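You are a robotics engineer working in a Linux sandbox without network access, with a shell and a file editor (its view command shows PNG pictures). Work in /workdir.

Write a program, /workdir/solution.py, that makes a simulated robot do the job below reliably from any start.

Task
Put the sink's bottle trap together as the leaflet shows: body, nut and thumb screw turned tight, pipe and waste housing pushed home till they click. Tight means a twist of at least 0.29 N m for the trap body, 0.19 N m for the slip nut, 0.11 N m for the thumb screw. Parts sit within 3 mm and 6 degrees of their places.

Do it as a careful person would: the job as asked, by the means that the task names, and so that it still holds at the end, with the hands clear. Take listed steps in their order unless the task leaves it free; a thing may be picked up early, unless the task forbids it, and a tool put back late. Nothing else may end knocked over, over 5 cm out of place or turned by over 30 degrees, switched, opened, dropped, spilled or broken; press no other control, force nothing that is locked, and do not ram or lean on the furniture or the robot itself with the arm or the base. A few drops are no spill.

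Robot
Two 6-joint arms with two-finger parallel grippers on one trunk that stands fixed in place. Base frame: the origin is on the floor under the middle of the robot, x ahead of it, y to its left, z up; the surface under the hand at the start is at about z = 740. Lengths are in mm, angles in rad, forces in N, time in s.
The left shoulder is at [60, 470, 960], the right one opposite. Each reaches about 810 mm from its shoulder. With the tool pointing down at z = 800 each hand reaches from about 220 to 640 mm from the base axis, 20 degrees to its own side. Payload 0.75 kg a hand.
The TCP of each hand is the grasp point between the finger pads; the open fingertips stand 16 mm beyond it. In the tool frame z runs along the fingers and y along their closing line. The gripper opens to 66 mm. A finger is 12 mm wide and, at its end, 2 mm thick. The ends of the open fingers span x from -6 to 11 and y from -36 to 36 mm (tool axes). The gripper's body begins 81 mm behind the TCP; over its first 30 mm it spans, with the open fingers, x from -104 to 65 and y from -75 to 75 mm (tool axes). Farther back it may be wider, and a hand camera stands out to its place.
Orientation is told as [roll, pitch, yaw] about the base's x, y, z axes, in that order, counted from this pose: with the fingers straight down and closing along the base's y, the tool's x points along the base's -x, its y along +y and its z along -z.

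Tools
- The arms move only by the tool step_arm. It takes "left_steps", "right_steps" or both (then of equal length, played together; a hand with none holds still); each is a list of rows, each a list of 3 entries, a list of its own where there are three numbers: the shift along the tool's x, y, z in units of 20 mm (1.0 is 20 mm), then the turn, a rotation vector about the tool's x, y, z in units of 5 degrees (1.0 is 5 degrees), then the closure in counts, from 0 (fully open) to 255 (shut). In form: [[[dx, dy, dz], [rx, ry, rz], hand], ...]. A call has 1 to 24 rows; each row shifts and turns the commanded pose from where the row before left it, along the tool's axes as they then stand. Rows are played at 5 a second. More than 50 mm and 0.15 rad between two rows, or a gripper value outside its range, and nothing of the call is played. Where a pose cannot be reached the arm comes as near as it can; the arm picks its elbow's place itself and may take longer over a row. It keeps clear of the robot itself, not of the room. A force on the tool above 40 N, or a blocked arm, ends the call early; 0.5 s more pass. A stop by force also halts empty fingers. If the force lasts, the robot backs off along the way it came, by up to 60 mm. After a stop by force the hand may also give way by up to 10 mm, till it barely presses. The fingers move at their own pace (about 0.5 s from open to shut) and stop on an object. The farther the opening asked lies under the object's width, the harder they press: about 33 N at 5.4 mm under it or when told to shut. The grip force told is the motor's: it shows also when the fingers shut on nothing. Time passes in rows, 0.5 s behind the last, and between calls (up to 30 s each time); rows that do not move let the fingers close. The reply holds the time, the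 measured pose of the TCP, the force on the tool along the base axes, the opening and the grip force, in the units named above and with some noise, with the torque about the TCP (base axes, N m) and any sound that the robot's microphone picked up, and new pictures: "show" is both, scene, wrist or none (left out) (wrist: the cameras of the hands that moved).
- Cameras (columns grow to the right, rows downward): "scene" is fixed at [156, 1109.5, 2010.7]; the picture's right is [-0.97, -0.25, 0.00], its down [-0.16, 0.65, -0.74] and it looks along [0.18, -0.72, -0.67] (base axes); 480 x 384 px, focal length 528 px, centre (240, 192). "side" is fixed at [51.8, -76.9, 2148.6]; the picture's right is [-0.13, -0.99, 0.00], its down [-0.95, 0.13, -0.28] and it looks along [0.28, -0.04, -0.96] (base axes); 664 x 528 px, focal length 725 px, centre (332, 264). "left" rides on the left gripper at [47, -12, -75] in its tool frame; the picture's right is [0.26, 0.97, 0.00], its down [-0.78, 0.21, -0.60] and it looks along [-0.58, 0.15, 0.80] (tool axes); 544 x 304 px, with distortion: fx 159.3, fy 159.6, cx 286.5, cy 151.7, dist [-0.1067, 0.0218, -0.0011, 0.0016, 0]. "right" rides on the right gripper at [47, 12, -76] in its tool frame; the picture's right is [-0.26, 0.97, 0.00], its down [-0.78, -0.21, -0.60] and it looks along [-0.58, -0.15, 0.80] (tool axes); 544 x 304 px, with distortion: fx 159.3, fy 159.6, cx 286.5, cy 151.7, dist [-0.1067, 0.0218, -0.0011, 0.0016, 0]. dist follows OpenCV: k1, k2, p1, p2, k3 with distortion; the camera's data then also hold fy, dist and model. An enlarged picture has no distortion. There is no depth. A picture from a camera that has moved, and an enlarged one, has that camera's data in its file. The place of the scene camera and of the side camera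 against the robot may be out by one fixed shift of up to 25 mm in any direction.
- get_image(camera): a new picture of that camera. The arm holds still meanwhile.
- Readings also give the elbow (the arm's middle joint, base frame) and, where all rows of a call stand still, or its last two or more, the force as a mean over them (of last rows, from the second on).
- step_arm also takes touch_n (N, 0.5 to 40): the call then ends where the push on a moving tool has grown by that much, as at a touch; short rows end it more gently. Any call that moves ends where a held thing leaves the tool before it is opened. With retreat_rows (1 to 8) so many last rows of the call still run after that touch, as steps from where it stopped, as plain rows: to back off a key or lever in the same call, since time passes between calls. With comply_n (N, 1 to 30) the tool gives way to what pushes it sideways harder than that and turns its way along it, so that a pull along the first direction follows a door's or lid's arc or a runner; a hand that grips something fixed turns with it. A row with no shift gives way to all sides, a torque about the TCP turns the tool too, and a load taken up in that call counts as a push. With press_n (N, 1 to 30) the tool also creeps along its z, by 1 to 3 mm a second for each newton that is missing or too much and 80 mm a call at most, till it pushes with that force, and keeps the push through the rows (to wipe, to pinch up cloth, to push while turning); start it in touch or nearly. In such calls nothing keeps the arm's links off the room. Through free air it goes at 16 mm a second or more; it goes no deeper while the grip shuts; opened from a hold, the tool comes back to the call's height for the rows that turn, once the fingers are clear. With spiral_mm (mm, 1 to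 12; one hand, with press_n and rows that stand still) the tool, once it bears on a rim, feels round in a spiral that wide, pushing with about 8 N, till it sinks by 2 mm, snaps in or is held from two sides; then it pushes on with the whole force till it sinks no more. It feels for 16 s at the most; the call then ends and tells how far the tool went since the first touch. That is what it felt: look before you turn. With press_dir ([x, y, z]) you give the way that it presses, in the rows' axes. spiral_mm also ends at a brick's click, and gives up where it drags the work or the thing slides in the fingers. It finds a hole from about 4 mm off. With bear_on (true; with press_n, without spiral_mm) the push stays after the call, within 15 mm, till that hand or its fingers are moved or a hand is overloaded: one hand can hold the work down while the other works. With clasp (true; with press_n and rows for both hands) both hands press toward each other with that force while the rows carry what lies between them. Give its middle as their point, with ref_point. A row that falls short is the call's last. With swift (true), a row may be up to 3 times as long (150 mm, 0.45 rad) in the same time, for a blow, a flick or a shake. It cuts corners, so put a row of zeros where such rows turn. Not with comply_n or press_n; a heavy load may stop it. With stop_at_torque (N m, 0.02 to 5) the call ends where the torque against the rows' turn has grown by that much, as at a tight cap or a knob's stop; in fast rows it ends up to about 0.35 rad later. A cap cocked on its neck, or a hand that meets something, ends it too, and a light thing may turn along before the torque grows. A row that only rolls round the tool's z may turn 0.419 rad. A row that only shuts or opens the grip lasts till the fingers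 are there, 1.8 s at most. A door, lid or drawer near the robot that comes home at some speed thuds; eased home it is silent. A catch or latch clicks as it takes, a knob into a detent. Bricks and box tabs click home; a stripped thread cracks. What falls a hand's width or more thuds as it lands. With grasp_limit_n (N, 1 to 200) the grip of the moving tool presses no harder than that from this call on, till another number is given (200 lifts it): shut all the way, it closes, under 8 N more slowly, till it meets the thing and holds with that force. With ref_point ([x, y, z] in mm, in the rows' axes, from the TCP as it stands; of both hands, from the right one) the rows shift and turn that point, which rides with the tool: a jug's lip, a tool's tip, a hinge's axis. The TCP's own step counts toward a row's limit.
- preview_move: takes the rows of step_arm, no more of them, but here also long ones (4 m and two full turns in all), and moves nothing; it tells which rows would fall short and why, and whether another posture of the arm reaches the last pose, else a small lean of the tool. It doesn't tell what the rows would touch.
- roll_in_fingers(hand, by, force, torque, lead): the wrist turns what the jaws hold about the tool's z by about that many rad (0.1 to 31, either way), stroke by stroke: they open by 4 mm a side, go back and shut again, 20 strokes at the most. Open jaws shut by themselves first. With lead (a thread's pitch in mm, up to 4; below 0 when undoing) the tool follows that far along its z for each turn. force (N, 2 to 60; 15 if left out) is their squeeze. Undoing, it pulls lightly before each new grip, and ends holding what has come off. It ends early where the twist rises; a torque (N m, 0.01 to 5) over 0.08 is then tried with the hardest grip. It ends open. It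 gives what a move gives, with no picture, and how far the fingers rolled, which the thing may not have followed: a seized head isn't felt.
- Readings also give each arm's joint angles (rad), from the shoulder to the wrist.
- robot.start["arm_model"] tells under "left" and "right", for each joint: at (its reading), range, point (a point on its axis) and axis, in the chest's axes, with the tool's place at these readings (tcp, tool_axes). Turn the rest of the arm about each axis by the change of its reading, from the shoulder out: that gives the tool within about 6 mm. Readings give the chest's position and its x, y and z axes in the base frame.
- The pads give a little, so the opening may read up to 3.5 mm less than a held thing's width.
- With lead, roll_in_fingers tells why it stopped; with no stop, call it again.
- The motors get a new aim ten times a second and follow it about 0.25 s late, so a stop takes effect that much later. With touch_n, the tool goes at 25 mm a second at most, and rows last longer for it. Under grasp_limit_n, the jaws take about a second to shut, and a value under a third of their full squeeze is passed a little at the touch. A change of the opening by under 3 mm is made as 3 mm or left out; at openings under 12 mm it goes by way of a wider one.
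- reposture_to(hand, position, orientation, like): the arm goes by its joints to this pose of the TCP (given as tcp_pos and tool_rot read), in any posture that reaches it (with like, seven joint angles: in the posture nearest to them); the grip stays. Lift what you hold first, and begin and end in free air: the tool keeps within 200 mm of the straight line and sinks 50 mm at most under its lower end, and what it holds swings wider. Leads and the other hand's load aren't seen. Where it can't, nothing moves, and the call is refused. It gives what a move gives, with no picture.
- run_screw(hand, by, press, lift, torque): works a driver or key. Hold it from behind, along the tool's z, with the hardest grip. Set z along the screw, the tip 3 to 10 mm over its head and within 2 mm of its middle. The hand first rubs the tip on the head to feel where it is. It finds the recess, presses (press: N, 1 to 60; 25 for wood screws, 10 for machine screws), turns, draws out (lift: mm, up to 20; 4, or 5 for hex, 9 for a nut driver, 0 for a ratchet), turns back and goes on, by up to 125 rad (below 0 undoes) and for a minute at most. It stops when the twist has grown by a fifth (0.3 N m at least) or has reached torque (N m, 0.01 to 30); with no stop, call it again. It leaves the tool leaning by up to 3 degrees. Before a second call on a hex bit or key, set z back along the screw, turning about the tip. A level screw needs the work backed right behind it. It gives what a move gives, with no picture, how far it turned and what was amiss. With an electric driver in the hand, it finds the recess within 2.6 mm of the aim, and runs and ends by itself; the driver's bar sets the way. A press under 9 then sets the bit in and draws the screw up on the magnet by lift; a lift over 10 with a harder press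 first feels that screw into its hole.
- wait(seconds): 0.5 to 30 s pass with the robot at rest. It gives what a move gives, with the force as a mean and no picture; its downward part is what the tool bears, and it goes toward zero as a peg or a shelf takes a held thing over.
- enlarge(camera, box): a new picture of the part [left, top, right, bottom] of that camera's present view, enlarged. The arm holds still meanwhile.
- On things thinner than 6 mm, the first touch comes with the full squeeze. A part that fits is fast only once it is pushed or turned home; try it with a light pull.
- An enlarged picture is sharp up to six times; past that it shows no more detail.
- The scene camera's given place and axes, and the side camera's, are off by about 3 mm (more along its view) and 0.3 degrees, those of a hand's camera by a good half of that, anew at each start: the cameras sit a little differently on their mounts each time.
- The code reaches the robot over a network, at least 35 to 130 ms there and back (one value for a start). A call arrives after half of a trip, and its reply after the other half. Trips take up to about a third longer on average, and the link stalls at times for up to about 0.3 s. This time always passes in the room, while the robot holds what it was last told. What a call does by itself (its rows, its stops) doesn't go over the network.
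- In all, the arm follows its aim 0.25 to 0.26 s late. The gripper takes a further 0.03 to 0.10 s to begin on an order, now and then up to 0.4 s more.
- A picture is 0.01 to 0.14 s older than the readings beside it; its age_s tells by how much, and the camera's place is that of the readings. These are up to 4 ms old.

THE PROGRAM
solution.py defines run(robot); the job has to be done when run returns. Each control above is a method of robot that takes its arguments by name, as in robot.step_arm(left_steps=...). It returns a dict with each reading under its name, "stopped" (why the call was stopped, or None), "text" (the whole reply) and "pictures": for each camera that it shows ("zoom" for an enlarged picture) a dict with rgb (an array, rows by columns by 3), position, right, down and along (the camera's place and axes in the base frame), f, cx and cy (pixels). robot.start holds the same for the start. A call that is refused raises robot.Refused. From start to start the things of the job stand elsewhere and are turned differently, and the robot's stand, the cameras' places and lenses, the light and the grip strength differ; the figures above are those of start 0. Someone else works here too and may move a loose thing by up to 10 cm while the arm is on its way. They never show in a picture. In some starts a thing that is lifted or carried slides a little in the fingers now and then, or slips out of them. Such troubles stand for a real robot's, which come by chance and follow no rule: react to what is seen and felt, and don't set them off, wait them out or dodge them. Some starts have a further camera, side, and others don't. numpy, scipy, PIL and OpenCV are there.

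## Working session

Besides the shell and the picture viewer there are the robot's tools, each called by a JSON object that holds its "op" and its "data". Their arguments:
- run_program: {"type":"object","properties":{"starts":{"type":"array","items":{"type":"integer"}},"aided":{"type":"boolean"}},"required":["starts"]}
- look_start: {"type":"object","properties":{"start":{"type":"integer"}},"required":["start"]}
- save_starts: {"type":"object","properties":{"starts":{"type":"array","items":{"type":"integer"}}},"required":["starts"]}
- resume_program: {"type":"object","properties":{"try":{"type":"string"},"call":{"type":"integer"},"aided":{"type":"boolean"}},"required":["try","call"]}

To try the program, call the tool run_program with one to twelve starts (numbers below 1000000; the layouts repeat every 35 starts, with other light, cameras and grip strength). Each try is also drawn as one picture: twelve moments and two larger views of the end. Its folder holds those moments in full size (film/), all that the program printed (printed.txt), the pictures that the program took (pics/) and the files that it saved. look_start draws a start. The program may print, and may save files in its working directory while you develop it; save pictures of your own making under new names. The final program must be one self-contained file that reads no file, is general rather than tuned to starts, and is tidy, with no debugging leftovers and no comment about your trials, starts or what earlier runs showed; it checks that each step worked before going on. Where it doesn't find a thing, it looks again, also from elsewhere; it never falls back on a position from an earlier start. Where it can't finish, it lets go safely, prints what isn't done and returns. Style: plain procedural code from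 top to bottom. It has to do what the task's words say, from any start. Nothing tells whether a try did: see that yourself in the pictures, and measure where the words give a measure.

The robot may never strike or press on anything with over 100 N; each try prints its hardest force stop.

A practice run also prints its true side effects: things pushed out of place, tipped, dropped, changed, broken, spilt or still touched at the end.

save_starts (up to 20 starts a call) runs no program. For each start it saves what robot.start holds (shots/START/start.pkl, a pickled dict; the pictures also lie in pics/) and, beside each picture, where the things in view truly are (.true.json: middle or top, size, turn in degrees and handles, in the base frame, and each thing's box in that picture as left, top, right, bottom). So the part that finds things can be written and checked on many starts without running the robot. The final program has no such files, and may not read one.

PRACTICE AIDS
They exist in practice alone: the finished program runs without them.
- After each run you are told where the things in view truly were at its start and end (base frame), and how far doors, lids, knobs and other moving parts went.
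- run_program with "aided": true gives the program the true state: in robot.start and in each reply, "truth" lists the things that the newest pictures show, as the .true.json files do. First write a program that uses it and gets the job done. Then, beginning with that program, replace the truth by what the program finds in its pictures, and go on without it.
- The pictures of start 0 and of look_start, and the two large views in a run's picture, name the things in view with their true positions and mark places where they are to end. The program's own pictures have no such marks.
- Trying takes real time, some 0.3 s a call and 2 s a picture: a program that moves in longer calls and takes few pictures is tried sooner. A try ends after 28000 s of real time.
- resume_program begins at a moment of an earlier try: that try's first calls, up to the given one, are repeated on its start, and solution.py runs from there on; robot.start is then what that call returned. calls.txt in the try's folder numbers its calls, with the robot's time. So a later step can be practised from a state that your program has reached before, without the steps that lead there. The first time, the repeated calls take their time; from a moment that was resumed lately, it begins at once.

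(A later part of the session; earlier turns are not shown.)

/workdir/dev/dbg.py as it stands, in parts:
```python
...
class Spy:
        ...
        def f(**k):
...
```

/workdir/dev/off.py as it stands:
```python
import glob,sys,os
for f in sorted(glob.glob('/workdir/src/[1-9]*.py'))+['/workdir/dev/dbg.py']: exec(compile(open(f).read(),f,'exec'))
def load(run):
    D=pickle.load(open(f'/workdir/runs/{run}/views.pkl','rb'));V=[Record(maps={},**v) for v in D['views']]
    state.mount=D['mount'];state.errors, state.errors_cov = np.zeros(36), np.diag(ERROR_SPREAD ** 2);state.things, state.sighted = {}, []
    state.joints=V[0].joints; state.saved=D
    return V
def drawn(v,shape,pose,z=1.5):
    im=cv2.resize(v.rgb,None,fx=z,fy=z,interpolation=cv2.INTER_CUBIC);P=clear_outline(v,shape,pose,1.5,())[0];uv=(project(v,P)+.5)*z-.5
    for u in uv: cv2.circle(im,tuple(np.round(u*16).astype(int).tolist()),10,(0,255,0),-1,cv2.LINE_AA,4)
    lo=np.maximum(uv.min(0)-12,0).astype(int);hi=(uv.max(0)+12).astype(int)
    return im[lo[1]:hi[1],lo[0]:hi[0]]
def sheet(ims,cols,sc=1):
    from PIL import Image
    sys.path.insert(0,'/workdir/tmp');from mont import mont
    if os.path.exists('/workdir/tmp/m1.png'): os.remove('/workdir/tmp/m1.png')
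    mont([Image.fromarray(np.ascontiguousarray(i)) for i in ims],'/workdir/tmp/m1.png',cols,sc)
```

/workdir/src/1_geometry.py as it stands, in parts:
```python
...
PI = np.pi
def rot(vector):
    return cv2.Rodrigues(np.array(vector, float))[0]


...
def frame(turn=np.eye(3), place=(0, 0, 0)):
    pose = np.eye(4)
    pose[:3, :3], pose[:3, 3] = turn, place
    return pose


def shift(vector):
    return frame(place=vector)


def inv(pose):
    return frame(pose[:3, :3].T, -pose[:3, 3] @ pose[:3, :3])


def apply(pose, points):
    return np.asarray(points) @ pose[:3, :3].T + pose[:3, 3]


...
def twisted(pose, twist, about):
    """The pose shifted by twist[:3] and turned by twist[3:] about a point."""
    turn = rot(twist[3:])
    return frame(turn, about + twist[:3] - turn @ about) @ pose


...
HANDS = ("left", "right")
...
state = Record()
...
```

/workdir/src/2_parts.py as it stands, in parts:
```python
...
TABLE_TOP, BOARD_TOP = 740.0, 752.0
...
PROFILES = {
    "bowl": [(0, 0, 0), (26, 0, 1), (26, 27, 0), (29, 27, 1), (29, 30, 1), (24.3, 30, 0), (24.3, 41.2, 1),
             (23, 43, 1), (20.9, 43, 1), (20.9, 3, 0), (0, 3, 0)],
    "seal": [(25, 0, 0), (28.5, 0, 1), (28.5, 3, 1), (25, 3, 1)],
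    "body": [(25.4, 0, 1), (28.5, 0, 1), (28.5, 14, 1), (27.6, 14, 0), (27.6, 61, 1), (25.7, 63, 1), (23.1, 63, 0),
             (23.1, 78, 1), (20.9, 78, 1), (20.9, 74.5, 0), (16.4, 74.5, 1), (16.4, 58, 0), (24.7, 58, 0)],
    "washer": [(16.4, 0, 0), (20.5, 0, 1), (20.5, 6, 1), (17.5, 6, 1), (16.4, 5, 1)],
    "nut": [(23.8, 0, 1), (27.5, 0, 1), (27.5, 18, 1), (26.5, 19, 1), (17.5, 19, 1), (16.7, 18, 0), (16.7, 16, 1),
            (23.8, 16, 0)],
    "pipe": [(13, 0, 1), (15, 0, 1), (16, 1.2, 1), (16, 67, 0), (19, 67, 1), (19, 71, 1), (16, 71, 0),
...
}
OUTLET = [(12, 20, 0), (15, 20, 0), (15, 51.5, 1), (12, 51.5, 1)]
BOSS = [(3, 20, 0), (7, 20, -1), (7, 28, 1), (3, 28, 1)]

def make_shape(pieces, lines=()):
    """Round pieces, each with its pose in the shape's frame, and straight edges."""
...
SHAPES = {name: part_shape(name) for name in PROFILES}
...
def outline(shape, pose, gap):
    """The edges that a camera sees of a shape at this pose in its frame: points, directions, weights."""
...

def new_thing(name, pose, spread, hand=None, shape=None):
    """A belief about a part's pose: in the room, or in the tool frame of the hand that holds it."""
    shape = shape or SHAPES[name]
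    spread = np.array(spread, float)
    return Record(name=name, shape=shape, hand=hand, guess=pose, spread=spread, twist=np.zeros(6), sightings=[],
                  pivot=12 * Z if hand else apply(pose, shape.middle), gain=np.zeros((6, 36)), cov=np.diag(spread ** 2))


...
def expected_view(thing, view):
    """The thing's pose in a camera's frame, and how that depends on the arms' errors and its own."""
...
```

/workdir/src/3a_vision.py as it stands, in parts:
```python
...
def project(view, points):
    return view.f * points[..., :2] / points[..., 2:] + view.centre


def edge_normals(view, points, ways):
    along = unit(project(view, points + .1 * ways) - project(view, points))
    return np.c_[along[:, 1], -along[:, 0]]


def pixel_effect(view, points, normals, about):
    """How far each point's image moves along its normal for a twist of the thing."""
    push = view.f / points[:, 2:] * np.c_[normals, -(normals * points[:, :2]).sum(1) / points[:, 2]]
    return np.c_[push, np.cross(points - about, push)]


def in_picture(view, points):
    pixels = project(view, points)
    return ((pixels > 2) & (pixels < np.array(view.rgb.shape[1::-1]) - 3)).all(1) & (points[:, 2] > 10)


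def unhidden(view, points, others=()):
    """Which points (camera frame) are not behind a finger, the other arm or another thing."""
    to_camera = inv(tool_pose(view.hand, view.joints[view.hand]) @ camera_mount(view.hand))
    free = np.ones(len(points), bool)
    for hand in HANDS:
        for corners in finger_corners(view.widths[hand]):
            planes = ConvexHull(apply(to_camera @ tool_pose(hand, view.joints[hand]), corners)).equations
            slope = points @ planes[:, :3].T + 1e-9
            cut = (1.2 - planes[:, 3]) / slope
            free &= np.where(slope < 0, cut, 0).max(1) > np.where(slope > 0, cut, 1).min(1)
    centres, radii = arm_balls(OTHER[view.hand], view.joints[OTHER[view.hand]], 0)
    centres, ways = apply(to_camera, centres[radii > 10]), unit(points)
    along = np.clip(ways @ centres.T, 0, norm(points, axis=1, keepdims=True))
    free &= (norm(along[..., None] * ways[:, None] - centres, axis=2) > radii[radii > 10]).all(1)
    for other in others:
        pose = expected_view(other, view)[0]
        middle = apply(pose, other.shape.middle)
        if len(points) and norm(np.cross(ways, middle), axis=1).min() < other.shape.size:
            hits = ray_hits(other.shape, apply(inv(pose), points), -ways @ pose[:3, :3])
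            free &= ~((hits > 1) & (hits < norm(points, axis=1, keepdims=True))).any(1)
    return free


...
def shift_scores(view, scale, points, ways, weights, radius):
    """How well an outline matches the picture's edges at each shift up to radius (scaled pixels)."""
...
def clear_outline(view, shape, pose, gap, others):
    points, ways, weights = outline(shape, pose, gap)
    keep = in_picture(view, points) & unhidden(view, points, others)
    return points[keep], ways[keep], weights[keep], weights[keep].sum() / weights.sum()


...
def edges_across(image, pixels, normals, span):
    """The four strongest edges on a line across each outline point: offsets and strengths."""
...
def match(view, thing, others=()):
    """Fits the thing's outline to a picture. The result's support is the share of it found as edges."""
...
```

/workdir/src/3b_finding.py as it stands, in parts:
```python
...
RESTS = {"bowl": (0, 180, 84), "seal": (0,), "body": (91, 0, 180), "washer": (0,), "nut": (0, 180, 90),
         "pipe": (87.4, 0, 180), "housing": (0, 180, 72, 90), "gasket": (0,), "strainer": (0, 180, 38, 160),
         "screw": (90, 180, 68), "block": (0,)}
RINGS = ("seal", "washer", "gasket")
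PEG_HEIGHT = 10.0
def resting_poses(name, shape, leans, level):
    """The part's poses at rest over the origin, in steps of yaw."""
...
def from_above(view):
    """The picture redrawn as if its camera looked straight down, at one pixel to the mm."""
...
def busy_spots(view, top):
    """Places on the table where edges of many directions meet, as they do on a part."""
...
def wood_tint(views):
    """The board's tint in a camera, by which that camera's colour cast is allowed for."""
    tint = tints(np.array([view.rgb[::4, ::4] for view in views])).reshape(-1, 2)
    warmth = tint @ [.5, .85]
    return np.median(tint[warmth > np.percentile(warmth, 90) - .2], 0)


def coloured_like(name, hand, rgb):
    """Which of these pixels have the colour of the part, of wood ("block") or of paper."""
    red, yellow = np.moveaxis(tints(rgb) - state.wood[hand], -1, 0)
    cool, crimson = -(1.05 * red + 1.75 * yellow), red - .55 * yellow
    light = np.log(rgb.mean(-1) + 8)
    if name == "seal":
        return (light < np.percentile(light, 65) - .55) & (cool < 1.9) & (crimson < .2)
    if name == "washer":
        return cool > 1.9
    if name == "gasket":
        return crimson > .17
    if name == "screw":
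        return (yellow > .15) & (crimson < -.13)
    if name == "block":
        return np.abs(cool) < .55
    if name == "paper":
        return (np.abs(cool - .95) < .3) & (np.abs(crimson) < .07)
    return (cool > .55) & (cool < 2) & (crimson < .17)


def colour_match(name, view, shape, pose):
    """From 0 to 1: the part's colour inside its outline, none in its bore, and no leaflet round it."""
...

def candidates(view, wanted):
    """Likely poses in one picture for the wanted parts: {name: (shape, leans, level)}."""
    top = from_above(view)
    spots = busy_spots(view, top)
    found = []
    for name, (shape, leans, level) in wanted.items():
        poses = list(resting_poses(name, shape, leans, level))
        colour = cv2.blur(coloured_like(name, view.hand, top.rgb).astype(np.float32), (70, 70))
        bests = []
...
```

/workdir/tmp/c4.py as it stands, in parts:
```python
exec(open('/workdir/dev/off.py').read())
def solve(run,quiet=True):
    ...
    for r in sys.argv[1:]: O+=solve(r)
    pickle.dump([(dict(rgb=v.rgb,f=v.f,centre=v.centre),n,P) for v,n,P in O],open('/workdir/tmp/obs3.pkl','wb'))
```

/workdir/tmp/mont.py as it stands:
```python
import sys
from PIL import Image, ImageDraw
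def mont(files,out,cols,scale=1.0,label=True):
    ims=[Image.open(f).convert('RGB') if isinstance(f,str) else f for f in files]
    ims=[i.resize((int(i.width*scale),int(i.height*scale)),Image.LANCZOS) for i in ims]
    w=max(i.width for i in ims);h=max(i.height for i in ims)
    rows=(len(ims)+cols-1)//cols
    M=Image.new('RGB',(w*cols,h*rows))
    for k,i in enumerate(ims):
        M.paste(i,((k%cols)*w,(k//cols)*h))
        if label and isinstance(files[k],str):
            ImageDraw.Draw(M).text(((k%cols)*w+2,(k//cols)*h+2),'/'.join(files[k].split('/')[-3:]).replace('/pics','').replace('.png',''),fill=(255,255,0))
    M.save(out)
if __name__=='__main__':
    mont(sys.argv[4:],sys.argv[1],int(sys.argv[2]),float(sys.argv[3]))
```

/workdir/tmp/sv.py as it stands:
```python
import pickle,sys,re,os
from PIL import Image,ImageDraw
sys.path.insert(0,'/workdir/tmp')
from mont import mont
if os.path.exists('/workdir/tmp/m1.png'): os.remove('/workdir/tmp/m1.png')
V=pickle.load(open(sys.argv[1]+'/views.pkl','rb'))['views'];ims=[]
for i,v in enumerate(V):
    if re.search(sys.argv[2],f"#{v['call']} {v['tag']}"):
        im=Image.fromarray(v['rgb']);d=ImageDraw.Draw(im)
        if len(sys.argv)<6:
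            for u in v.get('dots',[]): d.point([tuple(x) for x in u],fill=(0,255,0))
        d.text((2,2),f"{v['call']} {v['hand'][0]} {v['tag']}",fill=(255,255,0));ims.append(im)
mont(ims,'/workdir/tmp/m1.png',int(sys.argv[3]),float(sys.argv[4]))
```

```bash
cd /workdir && export OMP_NUM_THREADS=1 && cat > tmp/c5.py <<'E'
exec(open('/workdir/dev/off.py').read())
from scipy.optimize import least_squares
O=[(Record(maps={},**v),n,P) for v,n,P in pickle.load(open('/workdir/tmp/obs3.pkl','rb'))]
# mean radial / axial residual per rim of each part
for name in sys.argv[1:]:
    sh=SHAPES[name];acc={}
    for v,n,P in O:
        if n!=name: continue
        im=cv2.GaussianBlur(v.rgb.astype(np.float32),(0,0),.7);pts,ways,w=outline(sh,P,1);k=in_picture(v,pts);pts,ways,w=pts[k],ways[k],w[k]
        nr=edge_normals(v,pts,ways);off,st=edges_across(im,project(v,pts),nr,5)
        q=st**2/(st**2+36)*np.exp(-.5*(off/2.5)**2);j=q.argmax(1);off=off[np.arange(len(j)),j];q=q.max(1)
        E=pixel_effect(v,pts,nr,np.zeros(3))[:,:3]
        for pi,(prof,pl) in enumerate(sh.pieces):
            L=apply(inv(P@pl),pts);r=norm(L[:,:2],axis=1);R=(P@pl)[:3,:3];er=(E*((L*[1,1,0]/r[:,None])@R.T)).sum(1);ez=E@R[:,2]
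            rim=np.abs(ways@R[:,2])<1e-3
            for i,(a,b,s) in enumerate(prof):
                m=rim&(abs(r-a)<1e-3)&(abs(L[:,2]-b)<1e-3)
                if m.any(): acc.setdefault((pi,'rim',a,b),[]).append(np.c_[er,ez,off,q][m])
                c,d,_=prof[(i+1)%len(prof)]
                if d>b:
                    m=~rim&(L[:,2]>b)&(L[:,2]<d)&(abs(r-(a+(c-a)*(L[:,2]-b)/(d-b)))<1e-3)
                    if m.any(): acc.setdefault((pi,'side',a,b),[]).append(np.c_[er,ez*0,off,q][m])
    print(name)
    for k,a in acc.items():
        a=np.vstack(a);x=least_squares(lambda x:np.r_[(a[:,:2]@x-a[:,2])*np.sqrt(a[:,3]),x],[0,0],loss='cauchy',f_scale=.5).x
        print('  ',k[0],k[1],float(k[2]),float(k[3]),'n',len(a),'q %.2f'%a[:,3].mean(),x.round(2))
E
ulimit -v 3000000; timeout 400 python tmp/c5.py body nut block seal bowl washer pipe housing gasket strainer screw
```

```text
body
   0 rim 28.5 0.0 n 2068 q 0.90 [-0.09 -0.  ]
   0 side 28.5 0.0 n 446 q 0.92 [0.12 0.  ]
   0 rim 28.5 14.0 n 1390 q 0.44 [-0.04  0.34]
   0 side 27.6 14.0 n 960 q 0.91 [0.14 0.  ]
   0 rim 27.6 61.0 n 1294 q 0.70 [-0.96  0.43]
   0 side 27.6 61.0 n 54 q 0.70 [-1.04  0.  ]
   0 rim 25.7 63.0 n 942 q 0.58 [-0.61 -0.47]
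   0 side 23.1 63.0 n 307 q 0.95 [0.14 0.  ]
   0 rim 23.1 78.0 n 1248 q 0.92 [-0.14  0.15]
   0 rim 20.9 78.0 n 378 q 0.86 [-0.38 -0.15]
   1 side 15.0 20.0 n 734 q 0.64 [0.45 0.  ]
   1 rim 15.0 51.5 n 967 q 0.82 [0.08 0.27]
   1 rim 12.0 51.5 n 375 q 0.78 [0.54 0.06]
   0 rim 16.4 74.5 n 67 q 0.91 [ 0.12 -0.03]
   0 rim 25.4 0.0 n 1272 q 0.85 [ 0.01 -0.07]
nut
   0 rim 23.8 0.0 n 186 q 0.88 [-1.1   2.32]
   0 rim 27.5 0.0 n 937 q 0.93 [0.01 0.07]
   0 side 27.5 0.0 n 612 q 0.95 [0.05 0.  ]
   0 rim 27.5 18.0 n 3069 q 0.93 [0.03 0.03]
   0 rim 26.5 19.0 n 2964 q 0.63 [0.06 0.88]
   0 rim 17.5 19.0 n 1962 q 0.57 [0.42 0.18]
   0 rim 16.7 16.0 n 1191 q 0.89 [-0.38  0.31]
   0 side 27.5 18.0 n 2 q 0.95 [0.24 0.  ]
block
   0 rim 3.8 16.0 n 414 q 0.90 [-0.1   0.07]
seal
   0 rim 28.5 0.0 n 1184 q 0.92 [-0.16  0.01]
   0 side 28.5 0.0 n 108 q 0.94 [-0.12  0.  ]
   0 rim 28.5 3.0 n 3222 q 0.94 [-0.05 -0.15]
   0 rim 25.0 3.0 n 2826 q 0.79 [0.05 0.15]
bowl
   0 rim 26.0 0.0 n 2492 q 0.91 [0.04 0.47]
   0 rim 29.0 27.0 n 3340 q 0.74 [ 0.06 -0.14]
   0 side 29.0 27.0 n 276 q 0.92 [0.06 0.  ]
   0 rim 29.0 30.0 n 7321 q 0.83 [ 0.04 -0.16]
   0 side 24.3 30.0 n 1122 q 0.83 [-0.04  0.  ]
   0 rim 24.3 41.2 n 7072 q 0.75 [ 0.02 -0.2 ]
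   0 rim 23.0 43.0 n 7719 q 0.70 [ 0.05 -0.05]
   0 rim 20.9 43.0 n 7061 q 0.92 [-0.11 -0.18]
   0 side 26.0 0.0 n 548 q 0.92 [-0.  0.]
   0 side 24.3 41.2 n 100 q 0.93 [0.15 0.  ]
washer
   0 rim 20.5 0.0 n 737 q 0.93 [-0.06  0.  ]
   0 side 20.5 0.0 n 186 q 0.94 [-0.  0.]
   0 rim 20.5 6.0 n 2283 q 0.93 [-0.   -0.12]
   0 rim 17.5 6.0 n 1962 q 0.69 [0.01 0.04]
   0 rim 16.4 5.0 n 1854 q 0.94 [0.03 0.08]
pipe
   0 rim 15.0 0.0 n 1046 q 0.84 [0.02 0.05]
   0 side 15.0 0.0 n 34 q 0.85 [0.04 0.  ]
   0 rim 16.0 1.2 n 924 q 0.80 [ 0.01 -0.07]
   0 side 16.0 1.2 n 2288 q 0.92 [0.1 0. ]
   0 rim 19.0 67.0 n 1254 q 0.84 [-0.1  -0.13]
   0 side 19.0 67.0 n 144 q 0.86 [0.04 0.  ]
   0 rim 19.0 71.0 n 1088 q 0.81 [-0.09  0.05]
   0 side 16.0 71.0 n 294 q 0.87 [0.04 0.  ]
   0 rim 16.0 83.8 n 708 q 0.77 [-0.03  0.18]
   0 side 16.0 83.8 n 26 q 0.86 [0.08 0.  ]
   0 rim 15.0 85.0 n 746 q 0.81 [-0.08 -0.02]
   0 rim 13.0 85.0 n 431 q 0.94 [-0.12  0.01]
   0 rim 13.0 0.0 n 648 q 0.93 [0.14 0.01]
housing
   0 rim 28.5 27.0 n 1250 q 0.95 [-0.   -0.04]
   0 side 28.5 27.0 n 313 q 0.96 [-0.02  0.  ]
   0 rim 28.5 36.0 n 3017 q 0.86 [-0.02  0.07]
   0 side 21.2 36.0 n 72 q 0.77 [0.06 0.  ]
   0 rim 21.2 38.0 n 2279 q 0.73 [-0.01 -0.12]
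   0 rim 20.4 39.0 n 2255 q 0.63 [0.05 0.06]
   0 rim 18.2 39.0 n 2022 q 0.97 [0.05 0.07]
   1 rim 7.0 28.0 n 774 q 0.96 [0.1  0.09]
   1 rim 3.0 28.0 n 324 q 0.76 [ 0.27 -1.07]
   0 rim 19.8 0.0 n 301 q 0.97 [0.09 0.17]
   0 side 21.2 38.0 n 15 q 0.42 [0.09 0.  ]
gasket
   0 rim 28.5 0.0 n 943 q 0.89 [-0.02  0.59]
   0 side 28.5 0.0 n 136 q 0.89 [-0.04  0.  ]
   0 rim 28.5 4.0 n 3222 q 0.89 [-0.02  0.04]
   0 rim 22.0 4.0 n 2484 q 0.89 [-0.17 -0.67]
strainer
   0 rim 29.0 9.5 n 761 q 0.88 [-0.    0.37]
   0 side 29.0 9.5 n 22 q 0.80 [0.03 0.  ]
   0 rim 28.2 12.0 n 2260 q 0.89 [-0.09 -0.01]
   0 rim 16.4 12.0 n 1339 q 0.90 [ 0.04 -0.03]
   0 rim 3.8 2.0 n 299 q 0.96 [ 0.02 -0.01]
   0 side 29.0 11.0 n 6 q 0.87 [-0.12  0.  ]
screw
   0 rim 2.0 0.0 n 105 q 0.84 [-0.03 -0.02]
   0 side 2.0 0.0 n 22 q 0.93 [-0.01  0.  ]
   0 side 3.0 1.0 n 292 q 0.86 [-0.01  0.  ]
   0 rim 7.0 14.0 n 397 q 0.83 [-0.03 -0.04]
   0 side 7.0 14.0 n 244 q 0.87 [-0.03  0.  ]
   0 rim 12.0 25.0 n 648 q 0.85 [-0.02 -0.05]
   0 side 12.0 25.0 n 264 q 0.88 [-0.03  0.  ]
   0 rim 12.0 36.2 n 476 q 0.86 [ 0.15 -0.08]
   0 side 12.0 36.2 n 22 q 0.87 [-0.06  0.  ]
   0 rim 11.0 37.0 n 394 q 0.81 [-0.03 -0.01]
```

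```bash
cd /workdir && export OMP_NUM_THREADS=1 && cat > tmp/c6.py <<'E'
exec(open('/workdir/dev/off.py').read())
O=[(Record(maps={},**v),n,P) for v,n,P in pickle.load(open('/workdir/tmp/obs3.pkl','rb'))]
ims=[]
def crop(v,n,P):
    uv=project(v,outline(SHAPES[n],P,2)[0]);lo=np.maximum(uv.min(0)-8,0).astype(int);hi=(uv.max(0)+8).astype(int);c=v.rgb[lo[1]:hi[1],lo[0]:hi[0]];s=330/max(c.shape[:2]);return cv2.resize(c,None,fx=s,fy=s,interpolation=cv2.INTER_CUBIC)
B=[o for o in O if o[1]=='body'];N=[o for o in O if o[1]=='nut'];K=[o for o in O if o[1]=='block']
for o in [B[i] for i in(1,2,4,7,8,10,11,15)]+[N[1],N[7],K[1],K[2]]: ims.append(crop(*o))
sheet(ims,4)
E
timeout 100 python tmp/c6.py
```

```text
(no output)
```

View /workdir/tmp/m1.png

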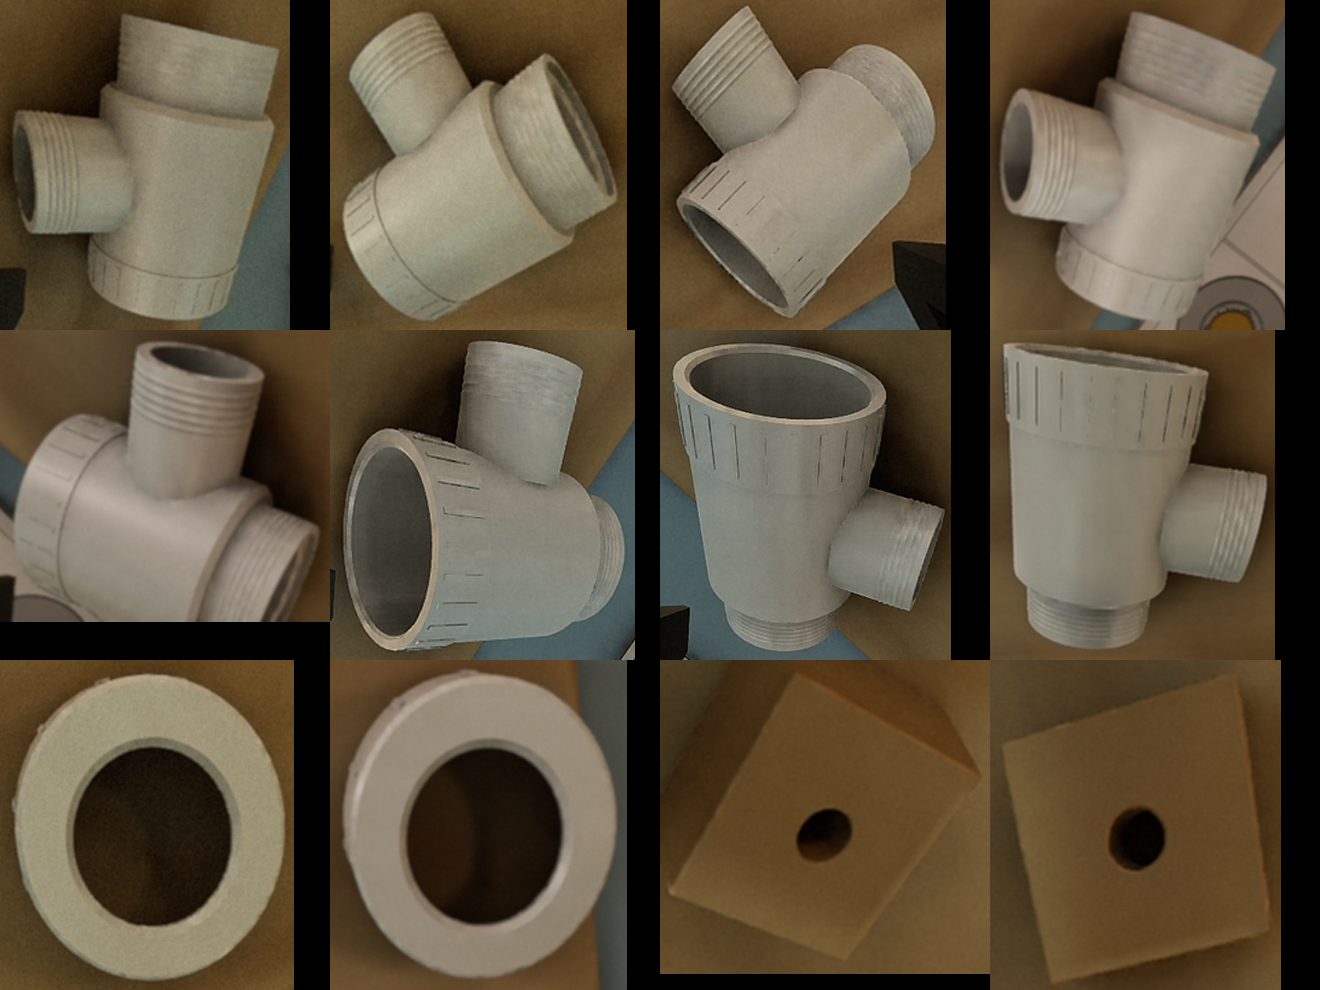

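```bash
cd /workdir && export OMP_NUM_THREADS=1 && cat > tmp/c7.py <<'E'
exec(open('/workdir/dev/off.py').read())
O=[(Record(maps={},**v),n,P) for v,n,P in pickle.load(open('/workdir/tmp/obs3.pkl','rb'))]
for v,_,_ in O: v.im=None
def fit(v,shape,pose):
    if v.im is None: v.im=cv2.GaussianBlur(v.rgb.astype(np.float32),(0,0),.7)
    for slack in(1.2,.9,.9):
        pts,ways,w=outline(shape,pose,1);k=in_picture(v,pts);pts,ways,w=pts[k],ways[k],w[k];mid=apply(pose,shape.middle)
        nr=edge_normals(v,pts,ways);off,st=edges_across(v.im,project(v,pts),nr,5);q=st**2/(st**2+36)*np.sqrt(st/(st[:,:1]+1e-6));E=pixel_effect(v,pts,nr,mid);t=np.zeros(6)
        for _ in range(6):
            o=q*np.exp(-.5*((off-(E@t)[:,None])/slack)**2);ll=(w*np.log(o.sum(1)+.15)).sum()/w.sum();o*=w[:,None]/(o.sum(1,keepdims=True)+.15)
            t=np.linalg.solve(E.T*o.sum(1)@E+np.diag([1]*3+[1e3]*3),E.T@(o*off).sum(1))
        pose=twisted(pose,t,mid)
    return ll
def body(p):
    return make_shape([([(25.4,0,1),(28.5,0,1),(28.5,p[0],1),(p[1],p[0],0),(p[2],p[3],1),(p[4],p[5],1),(23.1,p[5],0),(23.1,78,1),(p[6],78,1),(p[6],74.5,0),(16.4,74.5,1),(16.4,58,0),(24.7,58,0)],np.eye(4)),([(p[7],20,0),(p[8],20,0),(p[8],p[9],1),(p[7],p[9],1)],frame(rot(Y*PI/2),Z*p[10]))])
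def nut(p):
    return make_shape([([(p[0],0,1),(27.5,0,1),(27.5,p[1],1),(p[2],19,0),(p[3],19,1),(p[4],18,0),(p[4],p[5],1),(p[0],p[5],0)],np.eye(4))])
for name,f,p in(('body',body,[14,27.6,27,61.5,25.5,63,20.9,12.5,15.5,51.5,38]),('nut',nut,[23.5,18.5,27,17.7,16.5,16])):
    p=np.array(p,float);E=lambda p:np.mean([fit(v,f(p),P) for v,n,P in O if n==name])
    for it in range(4):
        for i in range(len(p)):
            d=np.eye(len(p))[i]*.3;a,b,c=E(p-d),E(p),E(p+d);p=p+d*np.clip(.5*(c-a)/max(2*b-a-c,1e-4),-1.5,1.5)
        print(name,E(p),p,flush=True)
E
ulimit -v 3000000; timeout 500 python tmp/c7.py
```

```text
body -0.23370469342941633 [14.1  28.05 27.24 61.79 25.05 62.55 20.99 12.4  15.95 51.72 37.65]
body -0.20778542157706162 [14.14 28.2  27.17 61.52 24.6  62.19 21.44 12.3  16.11 51.69 37.72]
body -0.1819309285429356 [14.23 28.19 27.08 61.07 24.15 61.74 20.99 12.37 16.12 51.68 37.72]
body -0.15640003403642325 [14.22 28.22 27.14 60.62 24.6  61.6  20.54 12.45 16.11 51.62 37.72]
nut -0.020571031267915804 [23.95 18.05 26.84 18.15 16.37 16.06]
nut -0.004036315575477101 [24.32 18.1  26.56 18.03 16.35 16.13]
nut -0.0028621357567732305 [24.44 18.06 26.41 18.01 16.33 16.18]
nut -0.002922300408225873 [24.41 18.03 26.22 18.01 16.31 16.21]
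```

```bash
cd /workdir && export OMP_NUM_THREADS=1 && sed -i "s/^for name,f,p in.*/for name,f,p in(('body',body,[14,27.2,27,60,25.5,61.2,20.7,12.5,16,51.6,37.7]),):/" tmp/c7.py && ulimit -v 3000000; timeout 500 python tmp/c7.py
```

```text
body -0.13147312741339987 [14.12 27.65 27.45 59.66 25.95 61.54 20.76 12.19 16.1  51.6  37.72]
body -0.11175560717494348 [14.29 28.02 27.65 59.66 25.55 61.62 20.72 12.42 16.12 51.61 37.71]
body -0.11175738311659969 [14.17 27.98 27.65 59.67 25.47 61.63 20.72 12.37 16.12 51.62 37.71]
body -0.11277054671861717 [14.19 27.97 27.65 59.67 25.42 61.64 20.73 12.38 16.11 51.62 37.71]
```

```bash
cd /workdir && export OMP_NUM_THREADS=1 && python - <<'E'
import re
s=open('src/2_parts.py').read()
s=s.replace('''(28.5, 14, 1), (27.6, 14, 0), (27.6, 61, 1), (25.7, 63, 1), (23.1, 63, 0),
             (23.1, 78, 1), (20.9, 78, 1), (20.9, 74.5, 0),''','''(28.5, 14.2, 1), (27.8, 14.2, 0), (27.7, 59.7, 1), (25.6, 61.7, 1),
             (23.1, 61.7, 0), (23.1, 78, 1), (20.7, 78, 1), (20.7, 74.5, 0),''').replace("(16.4, 58, 0), (24.7, 58, 0)],","(16.4, 58, 0),\n             (24.7, 58, 0)],")
s=s.replace('''[(23.8, 0, 1), (27.5, 0, 1), (27.5, 18, 1), (26.5, 19, 1), (17.5, 19, 1), (16.7, 18, 0), (16.7, 16, 1),
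            (23.8, 16, 0)]''','''[(24.2, 0, 1), (27.5, 0, 1), (27.5, 18, 1), (26.5, 19, 0), (18, 19, 1), (16.4, 18, 0), (16.4, 16, 1),
            (24.2, 16, 0)]''')
s=s.replace("OUTLET = [(12, 20, 0), (15, 20, 0), (15, 51.5, 1), (12, 51.5, 1)]","OUTLET = [(12.4, 20, 0), (16.1, 20, 0), (16.1, 51.6, 1), (12.4, 51.6, 1)]").replace("Z * 38","Z * 37.7")
s=s.replace("(7, 28, 1), (3, 28, 1)]","(7, 28, 1), (3.3, 28, 1)]")
open('src/2_parts.py','w').write(s)
E
python tmp/sv.py runs/014_start8 'bowl|block|body' 4 0.6
```

```text
(no output)
```

View /workdir/tmp/m1.png

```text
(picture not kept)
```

```bash
cd /workdir && ls runs/002_start0/pics runs/003_start0/pics | head -60; grep -n '"body"' -A3 src/2_parts.py | head
```

```text
runs/002_start0/pics:
000_left.json
000_left.png
000_right.json
000_right.png
000_scene.json
000_scene.png
000_side.json
000_side.png
001_zoom.json
001_zoom.png
002_zoom.json
002_zoom.png
003_zoom.json
003_zoom.png
004_zoom.json
004_zoom.png
005_zoom.json
005_zoom.png
006_zoom.json
006_zoom.png
007_zoom.json
007_zoom.png
008_zoom.json
008_zoom.png
009_zoom.json
009_zoom.png
010_zoom.json
010_zoom.png
011_zoom.json
011_zoom.png

runs/003_start0/pics:
000_left.json
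000_left.png
000_right.json
000_right.png
000_scene.json
000_scene.png
000_side.json
000_side.png
046_left.json
046_left.png
047_zoom.json
047_zoom.png
048_zoom.json
048_zoom.png
049_zoom.json
049_zoom.png
050_zoom.json
050_zoom.png
051_zoom.json
051_zoom.png
053_zoom.json
053_zoom.png
054_zoom.json
054_zoom.png
057_zoom.json
057_zoom.png
058_zoom.json
11:    "body": [(25.4, 0, 1), (28.5, 0, 1), (28.5, 14.2, 1), (27.8, 14.2, 0), (27.7, 59.7, 1), (25.6, 61.7, 1),
12-             (23.1, 61.7, 0), (23.1, 78, 1), (20.7, 78, 1), (20.7, 74.5, 0), (16.4, 74.5, 1), (16.4, 58, 0),
13-             (24.7, 58, 0)],
14-    "washer": [(16.4, 0, 0), (20.5, 0, 1), (20.5, 6, 1), (17.5, 6, 1), (16.4, 5, 1)],
--
46:    if name == "body":
47-        pieces.append((OUTLET, frame(rot(Y * PI / 2), Z * 37.7)))
48-    if name == "housing":
49-        pieces.append((BOSS, np.eye(4)))
```

```bash
cd /workdir && python tmp/mont.py tmp/m1.png 3 0.65 runs/002_start0/pics/00[1-6]_zoom.png
```

```text
(no output)
```

View /workdir/tmp/m1.png

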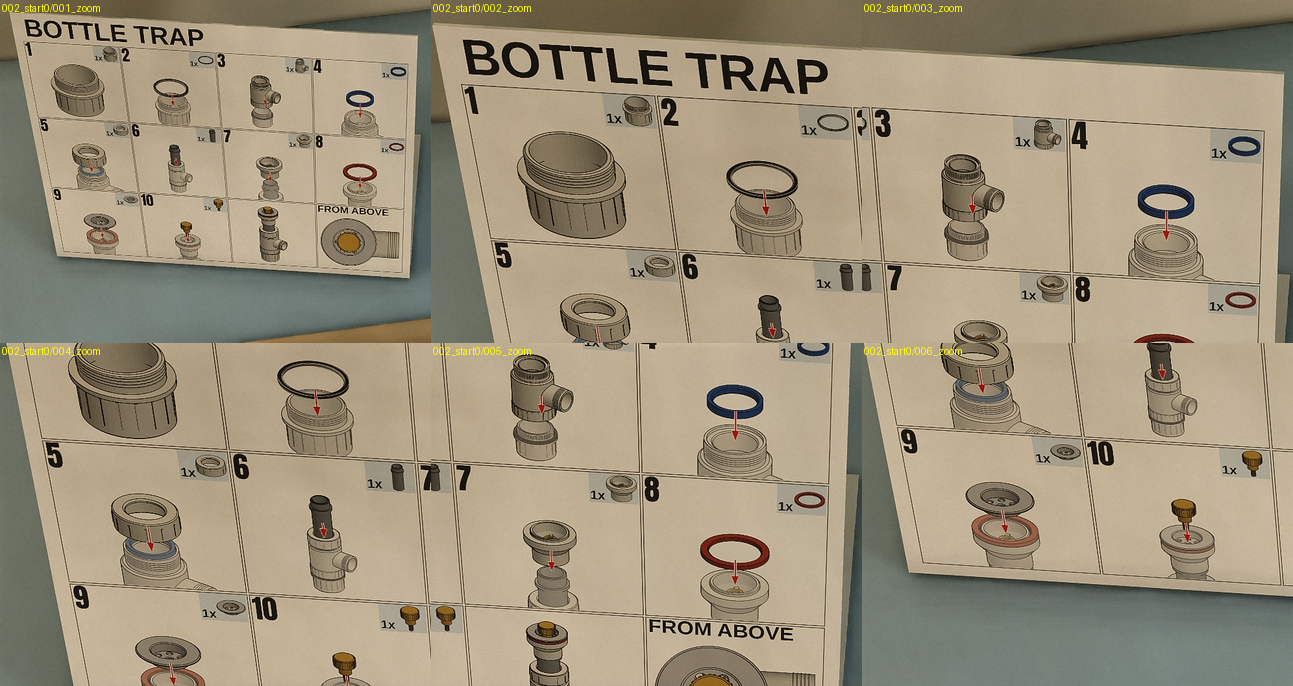

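```bash
cd /workdir && export OMP_NUM_THREADS=1 && python - <<'E'
s=open('src/3a_vision.py').read()
s=s.replace('''    keep = in_picture(view, points) & unhidden(view, points, others)
    return''','''    keep = in_picture(view, points) & unhidden(view, points, others)
    keep[keep] = ~in_glare(view, points[keep])
    return''')
s=s.replace('''def unhidden(view''','''def in_glare(view, points):
    """Which points fall where sunlight has burnt the picture out."""
    if "glare" not in view.maps:
        view.maps["glare"] = cv2.erode(view.rgb.min(2), np.ones((7, 7))) > 238
    columns, rows = np.round(project(view, points)).astype(int).T
    return view.maps["glare"][rows, columns]


def unhidden(view''')
open('src/3a_vision.py','w').write(s)
s=open('src/3b_finding.py').read()
i=s.index('def candidates')
s=s[:i]+'''def candidates(view, wanted, spots=None):
    """Likely poses in one picture for the wanted parts, {name: leans}, at given spots or anywhere."""
    top = from_above(view)
    spots = busy_spots(view, top) if spots is None else spots
    found = []
    for name, leans in wanted.items():
        shape = state.shapes[name]
        poses = list(resting_poses(name, shape, leans, BOARD_TOP + PEG_HEIGHT * (name in state.on_pegs)))
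        colour = cv2.blur(coloured_like(name, view.hand, top.rgb).astype(np.float32), (70, 70))
        bests = []
        for spot in spots:
            pixel = project(top, apply(inv(top.pose), spot)).astype(int)
            column, row = np.clip(pixel, 0, np.array(colour.shape[::-1]) - 1)
            if colour[row, column] < (.15 if shape.size > 40 else .015):
                continue
            scored = []
            for pose in poses:
                pose = inv(top.pose) @ shift(spot * [1, 1, 0]) @ pose
                scores = shift_scores(top, .7, *outline(shape, pose, shape.size / 10), 26)
                row, column = np.unravel_index(scores.argmax(), scores.shape)
                scored.append((scores.max(), shift(np.r_[column - 26, row - 26, 0] / .7) @ pose))
            for score, pose in sorted(scored, key=lambda pair: -pair[0])[:min(1 + len(poses) // 18, 8)]:
                bests.append((score * colour_match(name, view, shape, top.to_view @ pose), top.pose @ pose))
        for score, pose in sorted(bests, key=lambda pair: -pair[0])[:min(3 + len(poses) // 18, 8)]:
            if score > .03:
                sway = .03 if len(leans) < 5 else .1
                thing = new_thing(name, pose, [3, 3, 6, sway, sway, .12])
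                _, by_arms, by_own = expected_view(thing, view)
                thing.gain = np.linalg.solve(by_own, by_arms)
                sighting = match(view, thing)
                if sighting.share > .5:
                    seen = top.pose @ inv(top.to_view) @ sighting.pose
                    merit = sighting.support ** 2 * colour_match(name, view, shape, sighting.pose) * sighting.share ** .3
                    found.append(Record(name=name, pose=seen, place=apply(seen, shape.middle), merit=merit,
                                        sighting=sighting))
    return sorted(found, key=lambda candidate: -candidate.merit)
'''
s=s.replace('''(np.abs(crimson) < .07)
    return (cool > .55) & (cool < 2) & (crimson < .17)''','''(np.abs(crimson) < .07) & ~burnt
    return (cool > .55) & (cool < 2) & (crimson < .17) | burnt''').replace('''        return np.abs(cool) < .55
''','''        return (np.abs(cool) < .55) | burnt
''').replace("    light = np.log(rgb.mean(-1) + 8)\n","    light, burnt = np.log(rgb.mean(-1) + 8), rgb.min(-1) > 225\n")
open('src/3b_finding.py','w').write(s)
s=open('src/2_parts.py').read()
s=s.replace("def new_thing(name, pose, spread, hand=None, shape=None):","def new_thing(name, pose, spread, hand=None):").replace("shape = shape or SHAPES[name]","shape = state.shapes[name]")
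open('src/2_parts.py','w').write(s)
s=open('dev/off.py').read()
s=s.replace("state.saved=D","state.saved=D; state.shapes=dict(SHAPES); state.on_pegs=set(RINGS)")
open('dev/off.py','w').write(s)
E
cat > tmp/c8.py <<'E'
__name__='x';exec(open('/workdir/tmp/c4.py').read())
import io,contextlib
for run in sys.argv[1:]:
    with contextlib.redirect_stdout(io.StringIO()): solve(run)
    V=[Record(maps={},**v) for v in state.saved['views']];T=V[-1].truth;t0=time.time()
    state.wood={h:wood_tint([v for v in V if v.tag=='survey' and v.hand==h]) for h in HANDS};seen=set();print(run)
    for v in V:
        if v.tag in PROFILES and v.tag not in seen:
            seen.add(v.tag)
            C=candidates(v,{n:RESTS[n][:1] for n in PROFILES},[np.array(T[v.tag]['centre'])+[4,4,0]])
            print(f'  {v.tag:8}',' | '.join(f'{c.name[:4]} m{c.merit:.2f} s{c.sighting.support:.2f} z{c.pose[2,3]:.0f}' for c in C[:3]))
    print(time.time()-t0)
E
ulimit -v 3000000; timeout 500 python tmp/c8.py 013_start1 014_start{4,7,8,12,17}
```

```text
013_start1
  bowl     bowl m0.45 s0.77 z752 | stra m0.14 s0.51 z741 | nut m0.12 s0.54 z745
  seal     seal m0.60 s0.80 z761 | nut m0.10 s0.55 z749 | stra m0.08 s0.60 z752
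  body     body m0.60 s0.80 z781 | body m0.60 s0.80 z781 | body m0.60 s0.80 z781
  washer   wash m0.61 s0.84 z762
  nut      nut m0.65 s0.84 z752 | stra m0.28 s0.66 z754 | bowl m0.13 s0.50 z747
  pipe     pipe m0.67 s0.82 z768 | pipe m0.67 s0.82 z768 | pipe m0.21 s0.52 z770
  housing  hous m0.31 s0.68 z752 | bowl m0.16 s0.47 z755 | nut m0.13 s0.44 z748
  gasket   gask m0.68 s0.84 z761
  strainer stra m0.57 s0.82 z752 | nut m0.23 s0.60 z748 | bowl m0.10 s0.40 z753
  screw    scre m0.45 s0.78 z763 | scre m0.10 s0.52 z765 | seal m0.07 s0.41 z758
  block    bloc m0.42 s0.83 z758
8.95849061012268
014_start4
  bowl     bowl m0.40 s0.79 z752 | nut m0.10 s0.50 z746 | stra m0.10 s0.46 z743
  seal     seal m0.59 s0.80 z762 | nut m0.06 s0.44 z751 | stra m0.06 s0.50 z752
  washer   wash m0.63 s0.85 z762
  nut      nut m0.64 s0.85 z753 | stra m0.28 s0.66 z753 | bowl m0.07 s0.39 z748
  body     body m0.58 s0.80 z780 | body m0.58 s0.80 z780 | body m0.58 s0.80 z780
  pipe     pipe m0.65 s0.84 z767 | pipe m0.65 s0.84 z767 | pipe m0.47 s0.72 z772
  housing  hous m0.34 s0.81 z752 | bowl m0.24 s0.59 z755 | stra m0.23 s0.62 z764
  gasket   gask m0.68 s0.84 z762
  strainer stra m0.20 s0.50 z742 | pipe m0.20 s0.55 z765 | bowl m0.09 s0.42 z754
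  screw    scre m0.59 s0.83 z763 | bloc m0.39 s0.84 z759
  block    bloc m0.44 s0.84 z759 | scre m0.19 s0.60 z764
8.331763744354248
014_start7
  bowl     bowl m0.35 s0.75 z752 | nut m0.18 s0.59 z753 | hous m0.08 s0.43 z751
  seal     seal m0.59 s0.79 z761 | nut m0.07 s0.51 z750 | stra m0.05 s0.50 z752
  body     body m0.58 s0.79 z781 | body m0.58 s0.79 z781 | body m0.58 s0.79 z781
  washer   wash m0.57 s0.82 z762
  nut      nut m0.63 s0.83 z752 | stra m0.20 s0.56 z754 | bowl m0.07 s0.35 z752
  pipe     pipe m0.62 s0.82 z768 | pipe m0.62 s0.82 z768 | body m0.10 s0.53 z774
  housing  hous m0.42 s0.82 z752 | bowl m0.25 s0.57 z755 | stra m0.20 s0.55 z764
  gasket   gask m0.65 s0.82 z762
  strainer stra m0.56 s0.84 z741 | nut m0.20 s0.64 z737 | pipe m0.19 s0.50 z773
  screw    scre m0.63 s0.83 z764 | bloc m0.04 s0.46 z742
  block    bloc m0.43 s0.85 z758
9.478033542633057
014_start8
  bowl     bowl m0.51 s0.78 z752 | stra m0.26 s0.59 z748 | pipe m0.15 s0.48 z769
  seal     seal m0.51 s0.82 z762 | stra m0.07 s0.57 z752 | bowl m0.06 s0.58 z747
  body     body m0.62 s0.81 z780 | body m0.62 s0.81 z780 | body m0.62 s0.80 z782
  washer   wash m0.60 s0.83 z762
  nut      nut m0.64 s0.85 z752 | stra m0.27 s0.67 z754 | bowl m0.11 s0.46 z747
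  pipe     pipe m0.60 s0.83 z768 | pipe m0.60 s0.83 z768 | pipe m0.43 s0.70 z772
  housing  hous m0.40 s0.81 z752 | nut m0.28 s0.61 z775 | stra m0.20 s0.60 z762
  gasket   gask m0.64 s0.82 z762
  strainer stra m0.60 s0.84 z752 | nut m0.19 s0.57 z746 | bowl m0.18 s0.51 z746
  screw    scre m0.51 s0.82 z763 | body m0.13 s0.57 z774 | bowl m0.08 s0.49 z757
  block    bloc m0.36 s0.77 z759 | body m0.06 s0.34 z772 | pipe m0.06 s0.55 z757
11.719513893127441
014_start12
  bowl     bowl m0.47 s0.77 z753 | stra m0.12 s0.47 z742 | hous m0.10 s0.46 z752
  washer   wash m0.59 s0.83 z762
  nut      nut m0.64 s0.83 z753 | stra m0.25 s0.63 z753 | bowl m0.09 s0.39 z747
  seal     seal m0.62 s0.80 z761 | nut m0.07 s0.52 z750 | stra m0.06 s0.57 z752
  body     body m0.42 s0.76 z780 | body m0.42 s0.76 z780 | body m0.36 s0.73 z780
  pipe     pipe m0.64 s0.83 z768 | pipe m0.64 s0.83 z768 | pipe m0.64 s0.83 z768
  housing  hous m0.39 s0.82 z752 | stra m0.30 s0.65 z777 | bowl m0.23 s0.57 z755
  gasket   gask m0.67 s0.83 z761
  strainer stra m0.61 s0.84 z752 | nut m0.25 s0.65 z749 | bowl m0.15 s0.47 z747
  screw    scre m0.62 s0.82 z763
  block    bloc m0.41 s0.84 z758
9.532364845275879
014_start17
  bowl     bowl m0.48 s0.79 z752 | stra m0.13 s0.49 z739 | hous m0.09 s0.41 z753
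  seal     seal m0.59 s0.80 z761 | nut m0.08 s0.51 z751 | stra m0.05 s0.49 z752
  body     body m0.56 s0.78 z781 | body m0.56 s0.78 z781 | body m0.56 s0.78 z781
  washer   wash m0.62 s0.84 z761
  nut      nut m0.70 s0.85 z752 | stra m0.24 s0.60 z754 | bowl m0.09 s0.39 z748
  pipe     pipe m0.62 s0.79 z768 | pipe m0.61 s0.79 z768 | pipe m0.36 s0.60 z771
  housing  hous m0.35 s0.78 z752 | stra m0.28 s0.61 z777 | nut m0.25 s0.58 z775
  gasket   gask m0.67 s0.83 z761
  strainer stra m0.57 s0.81 z752 | nut m0.20 s0.58 z748 | bowl m0.13 s0.42 z747
  screw    scre m0.57 s0.78 z764 | scre m0.57 s0.78 z764 | bloc m0.07 s0.46 z753
  block    bloc m0.40 s0.82 z759
10.156267166137695
```

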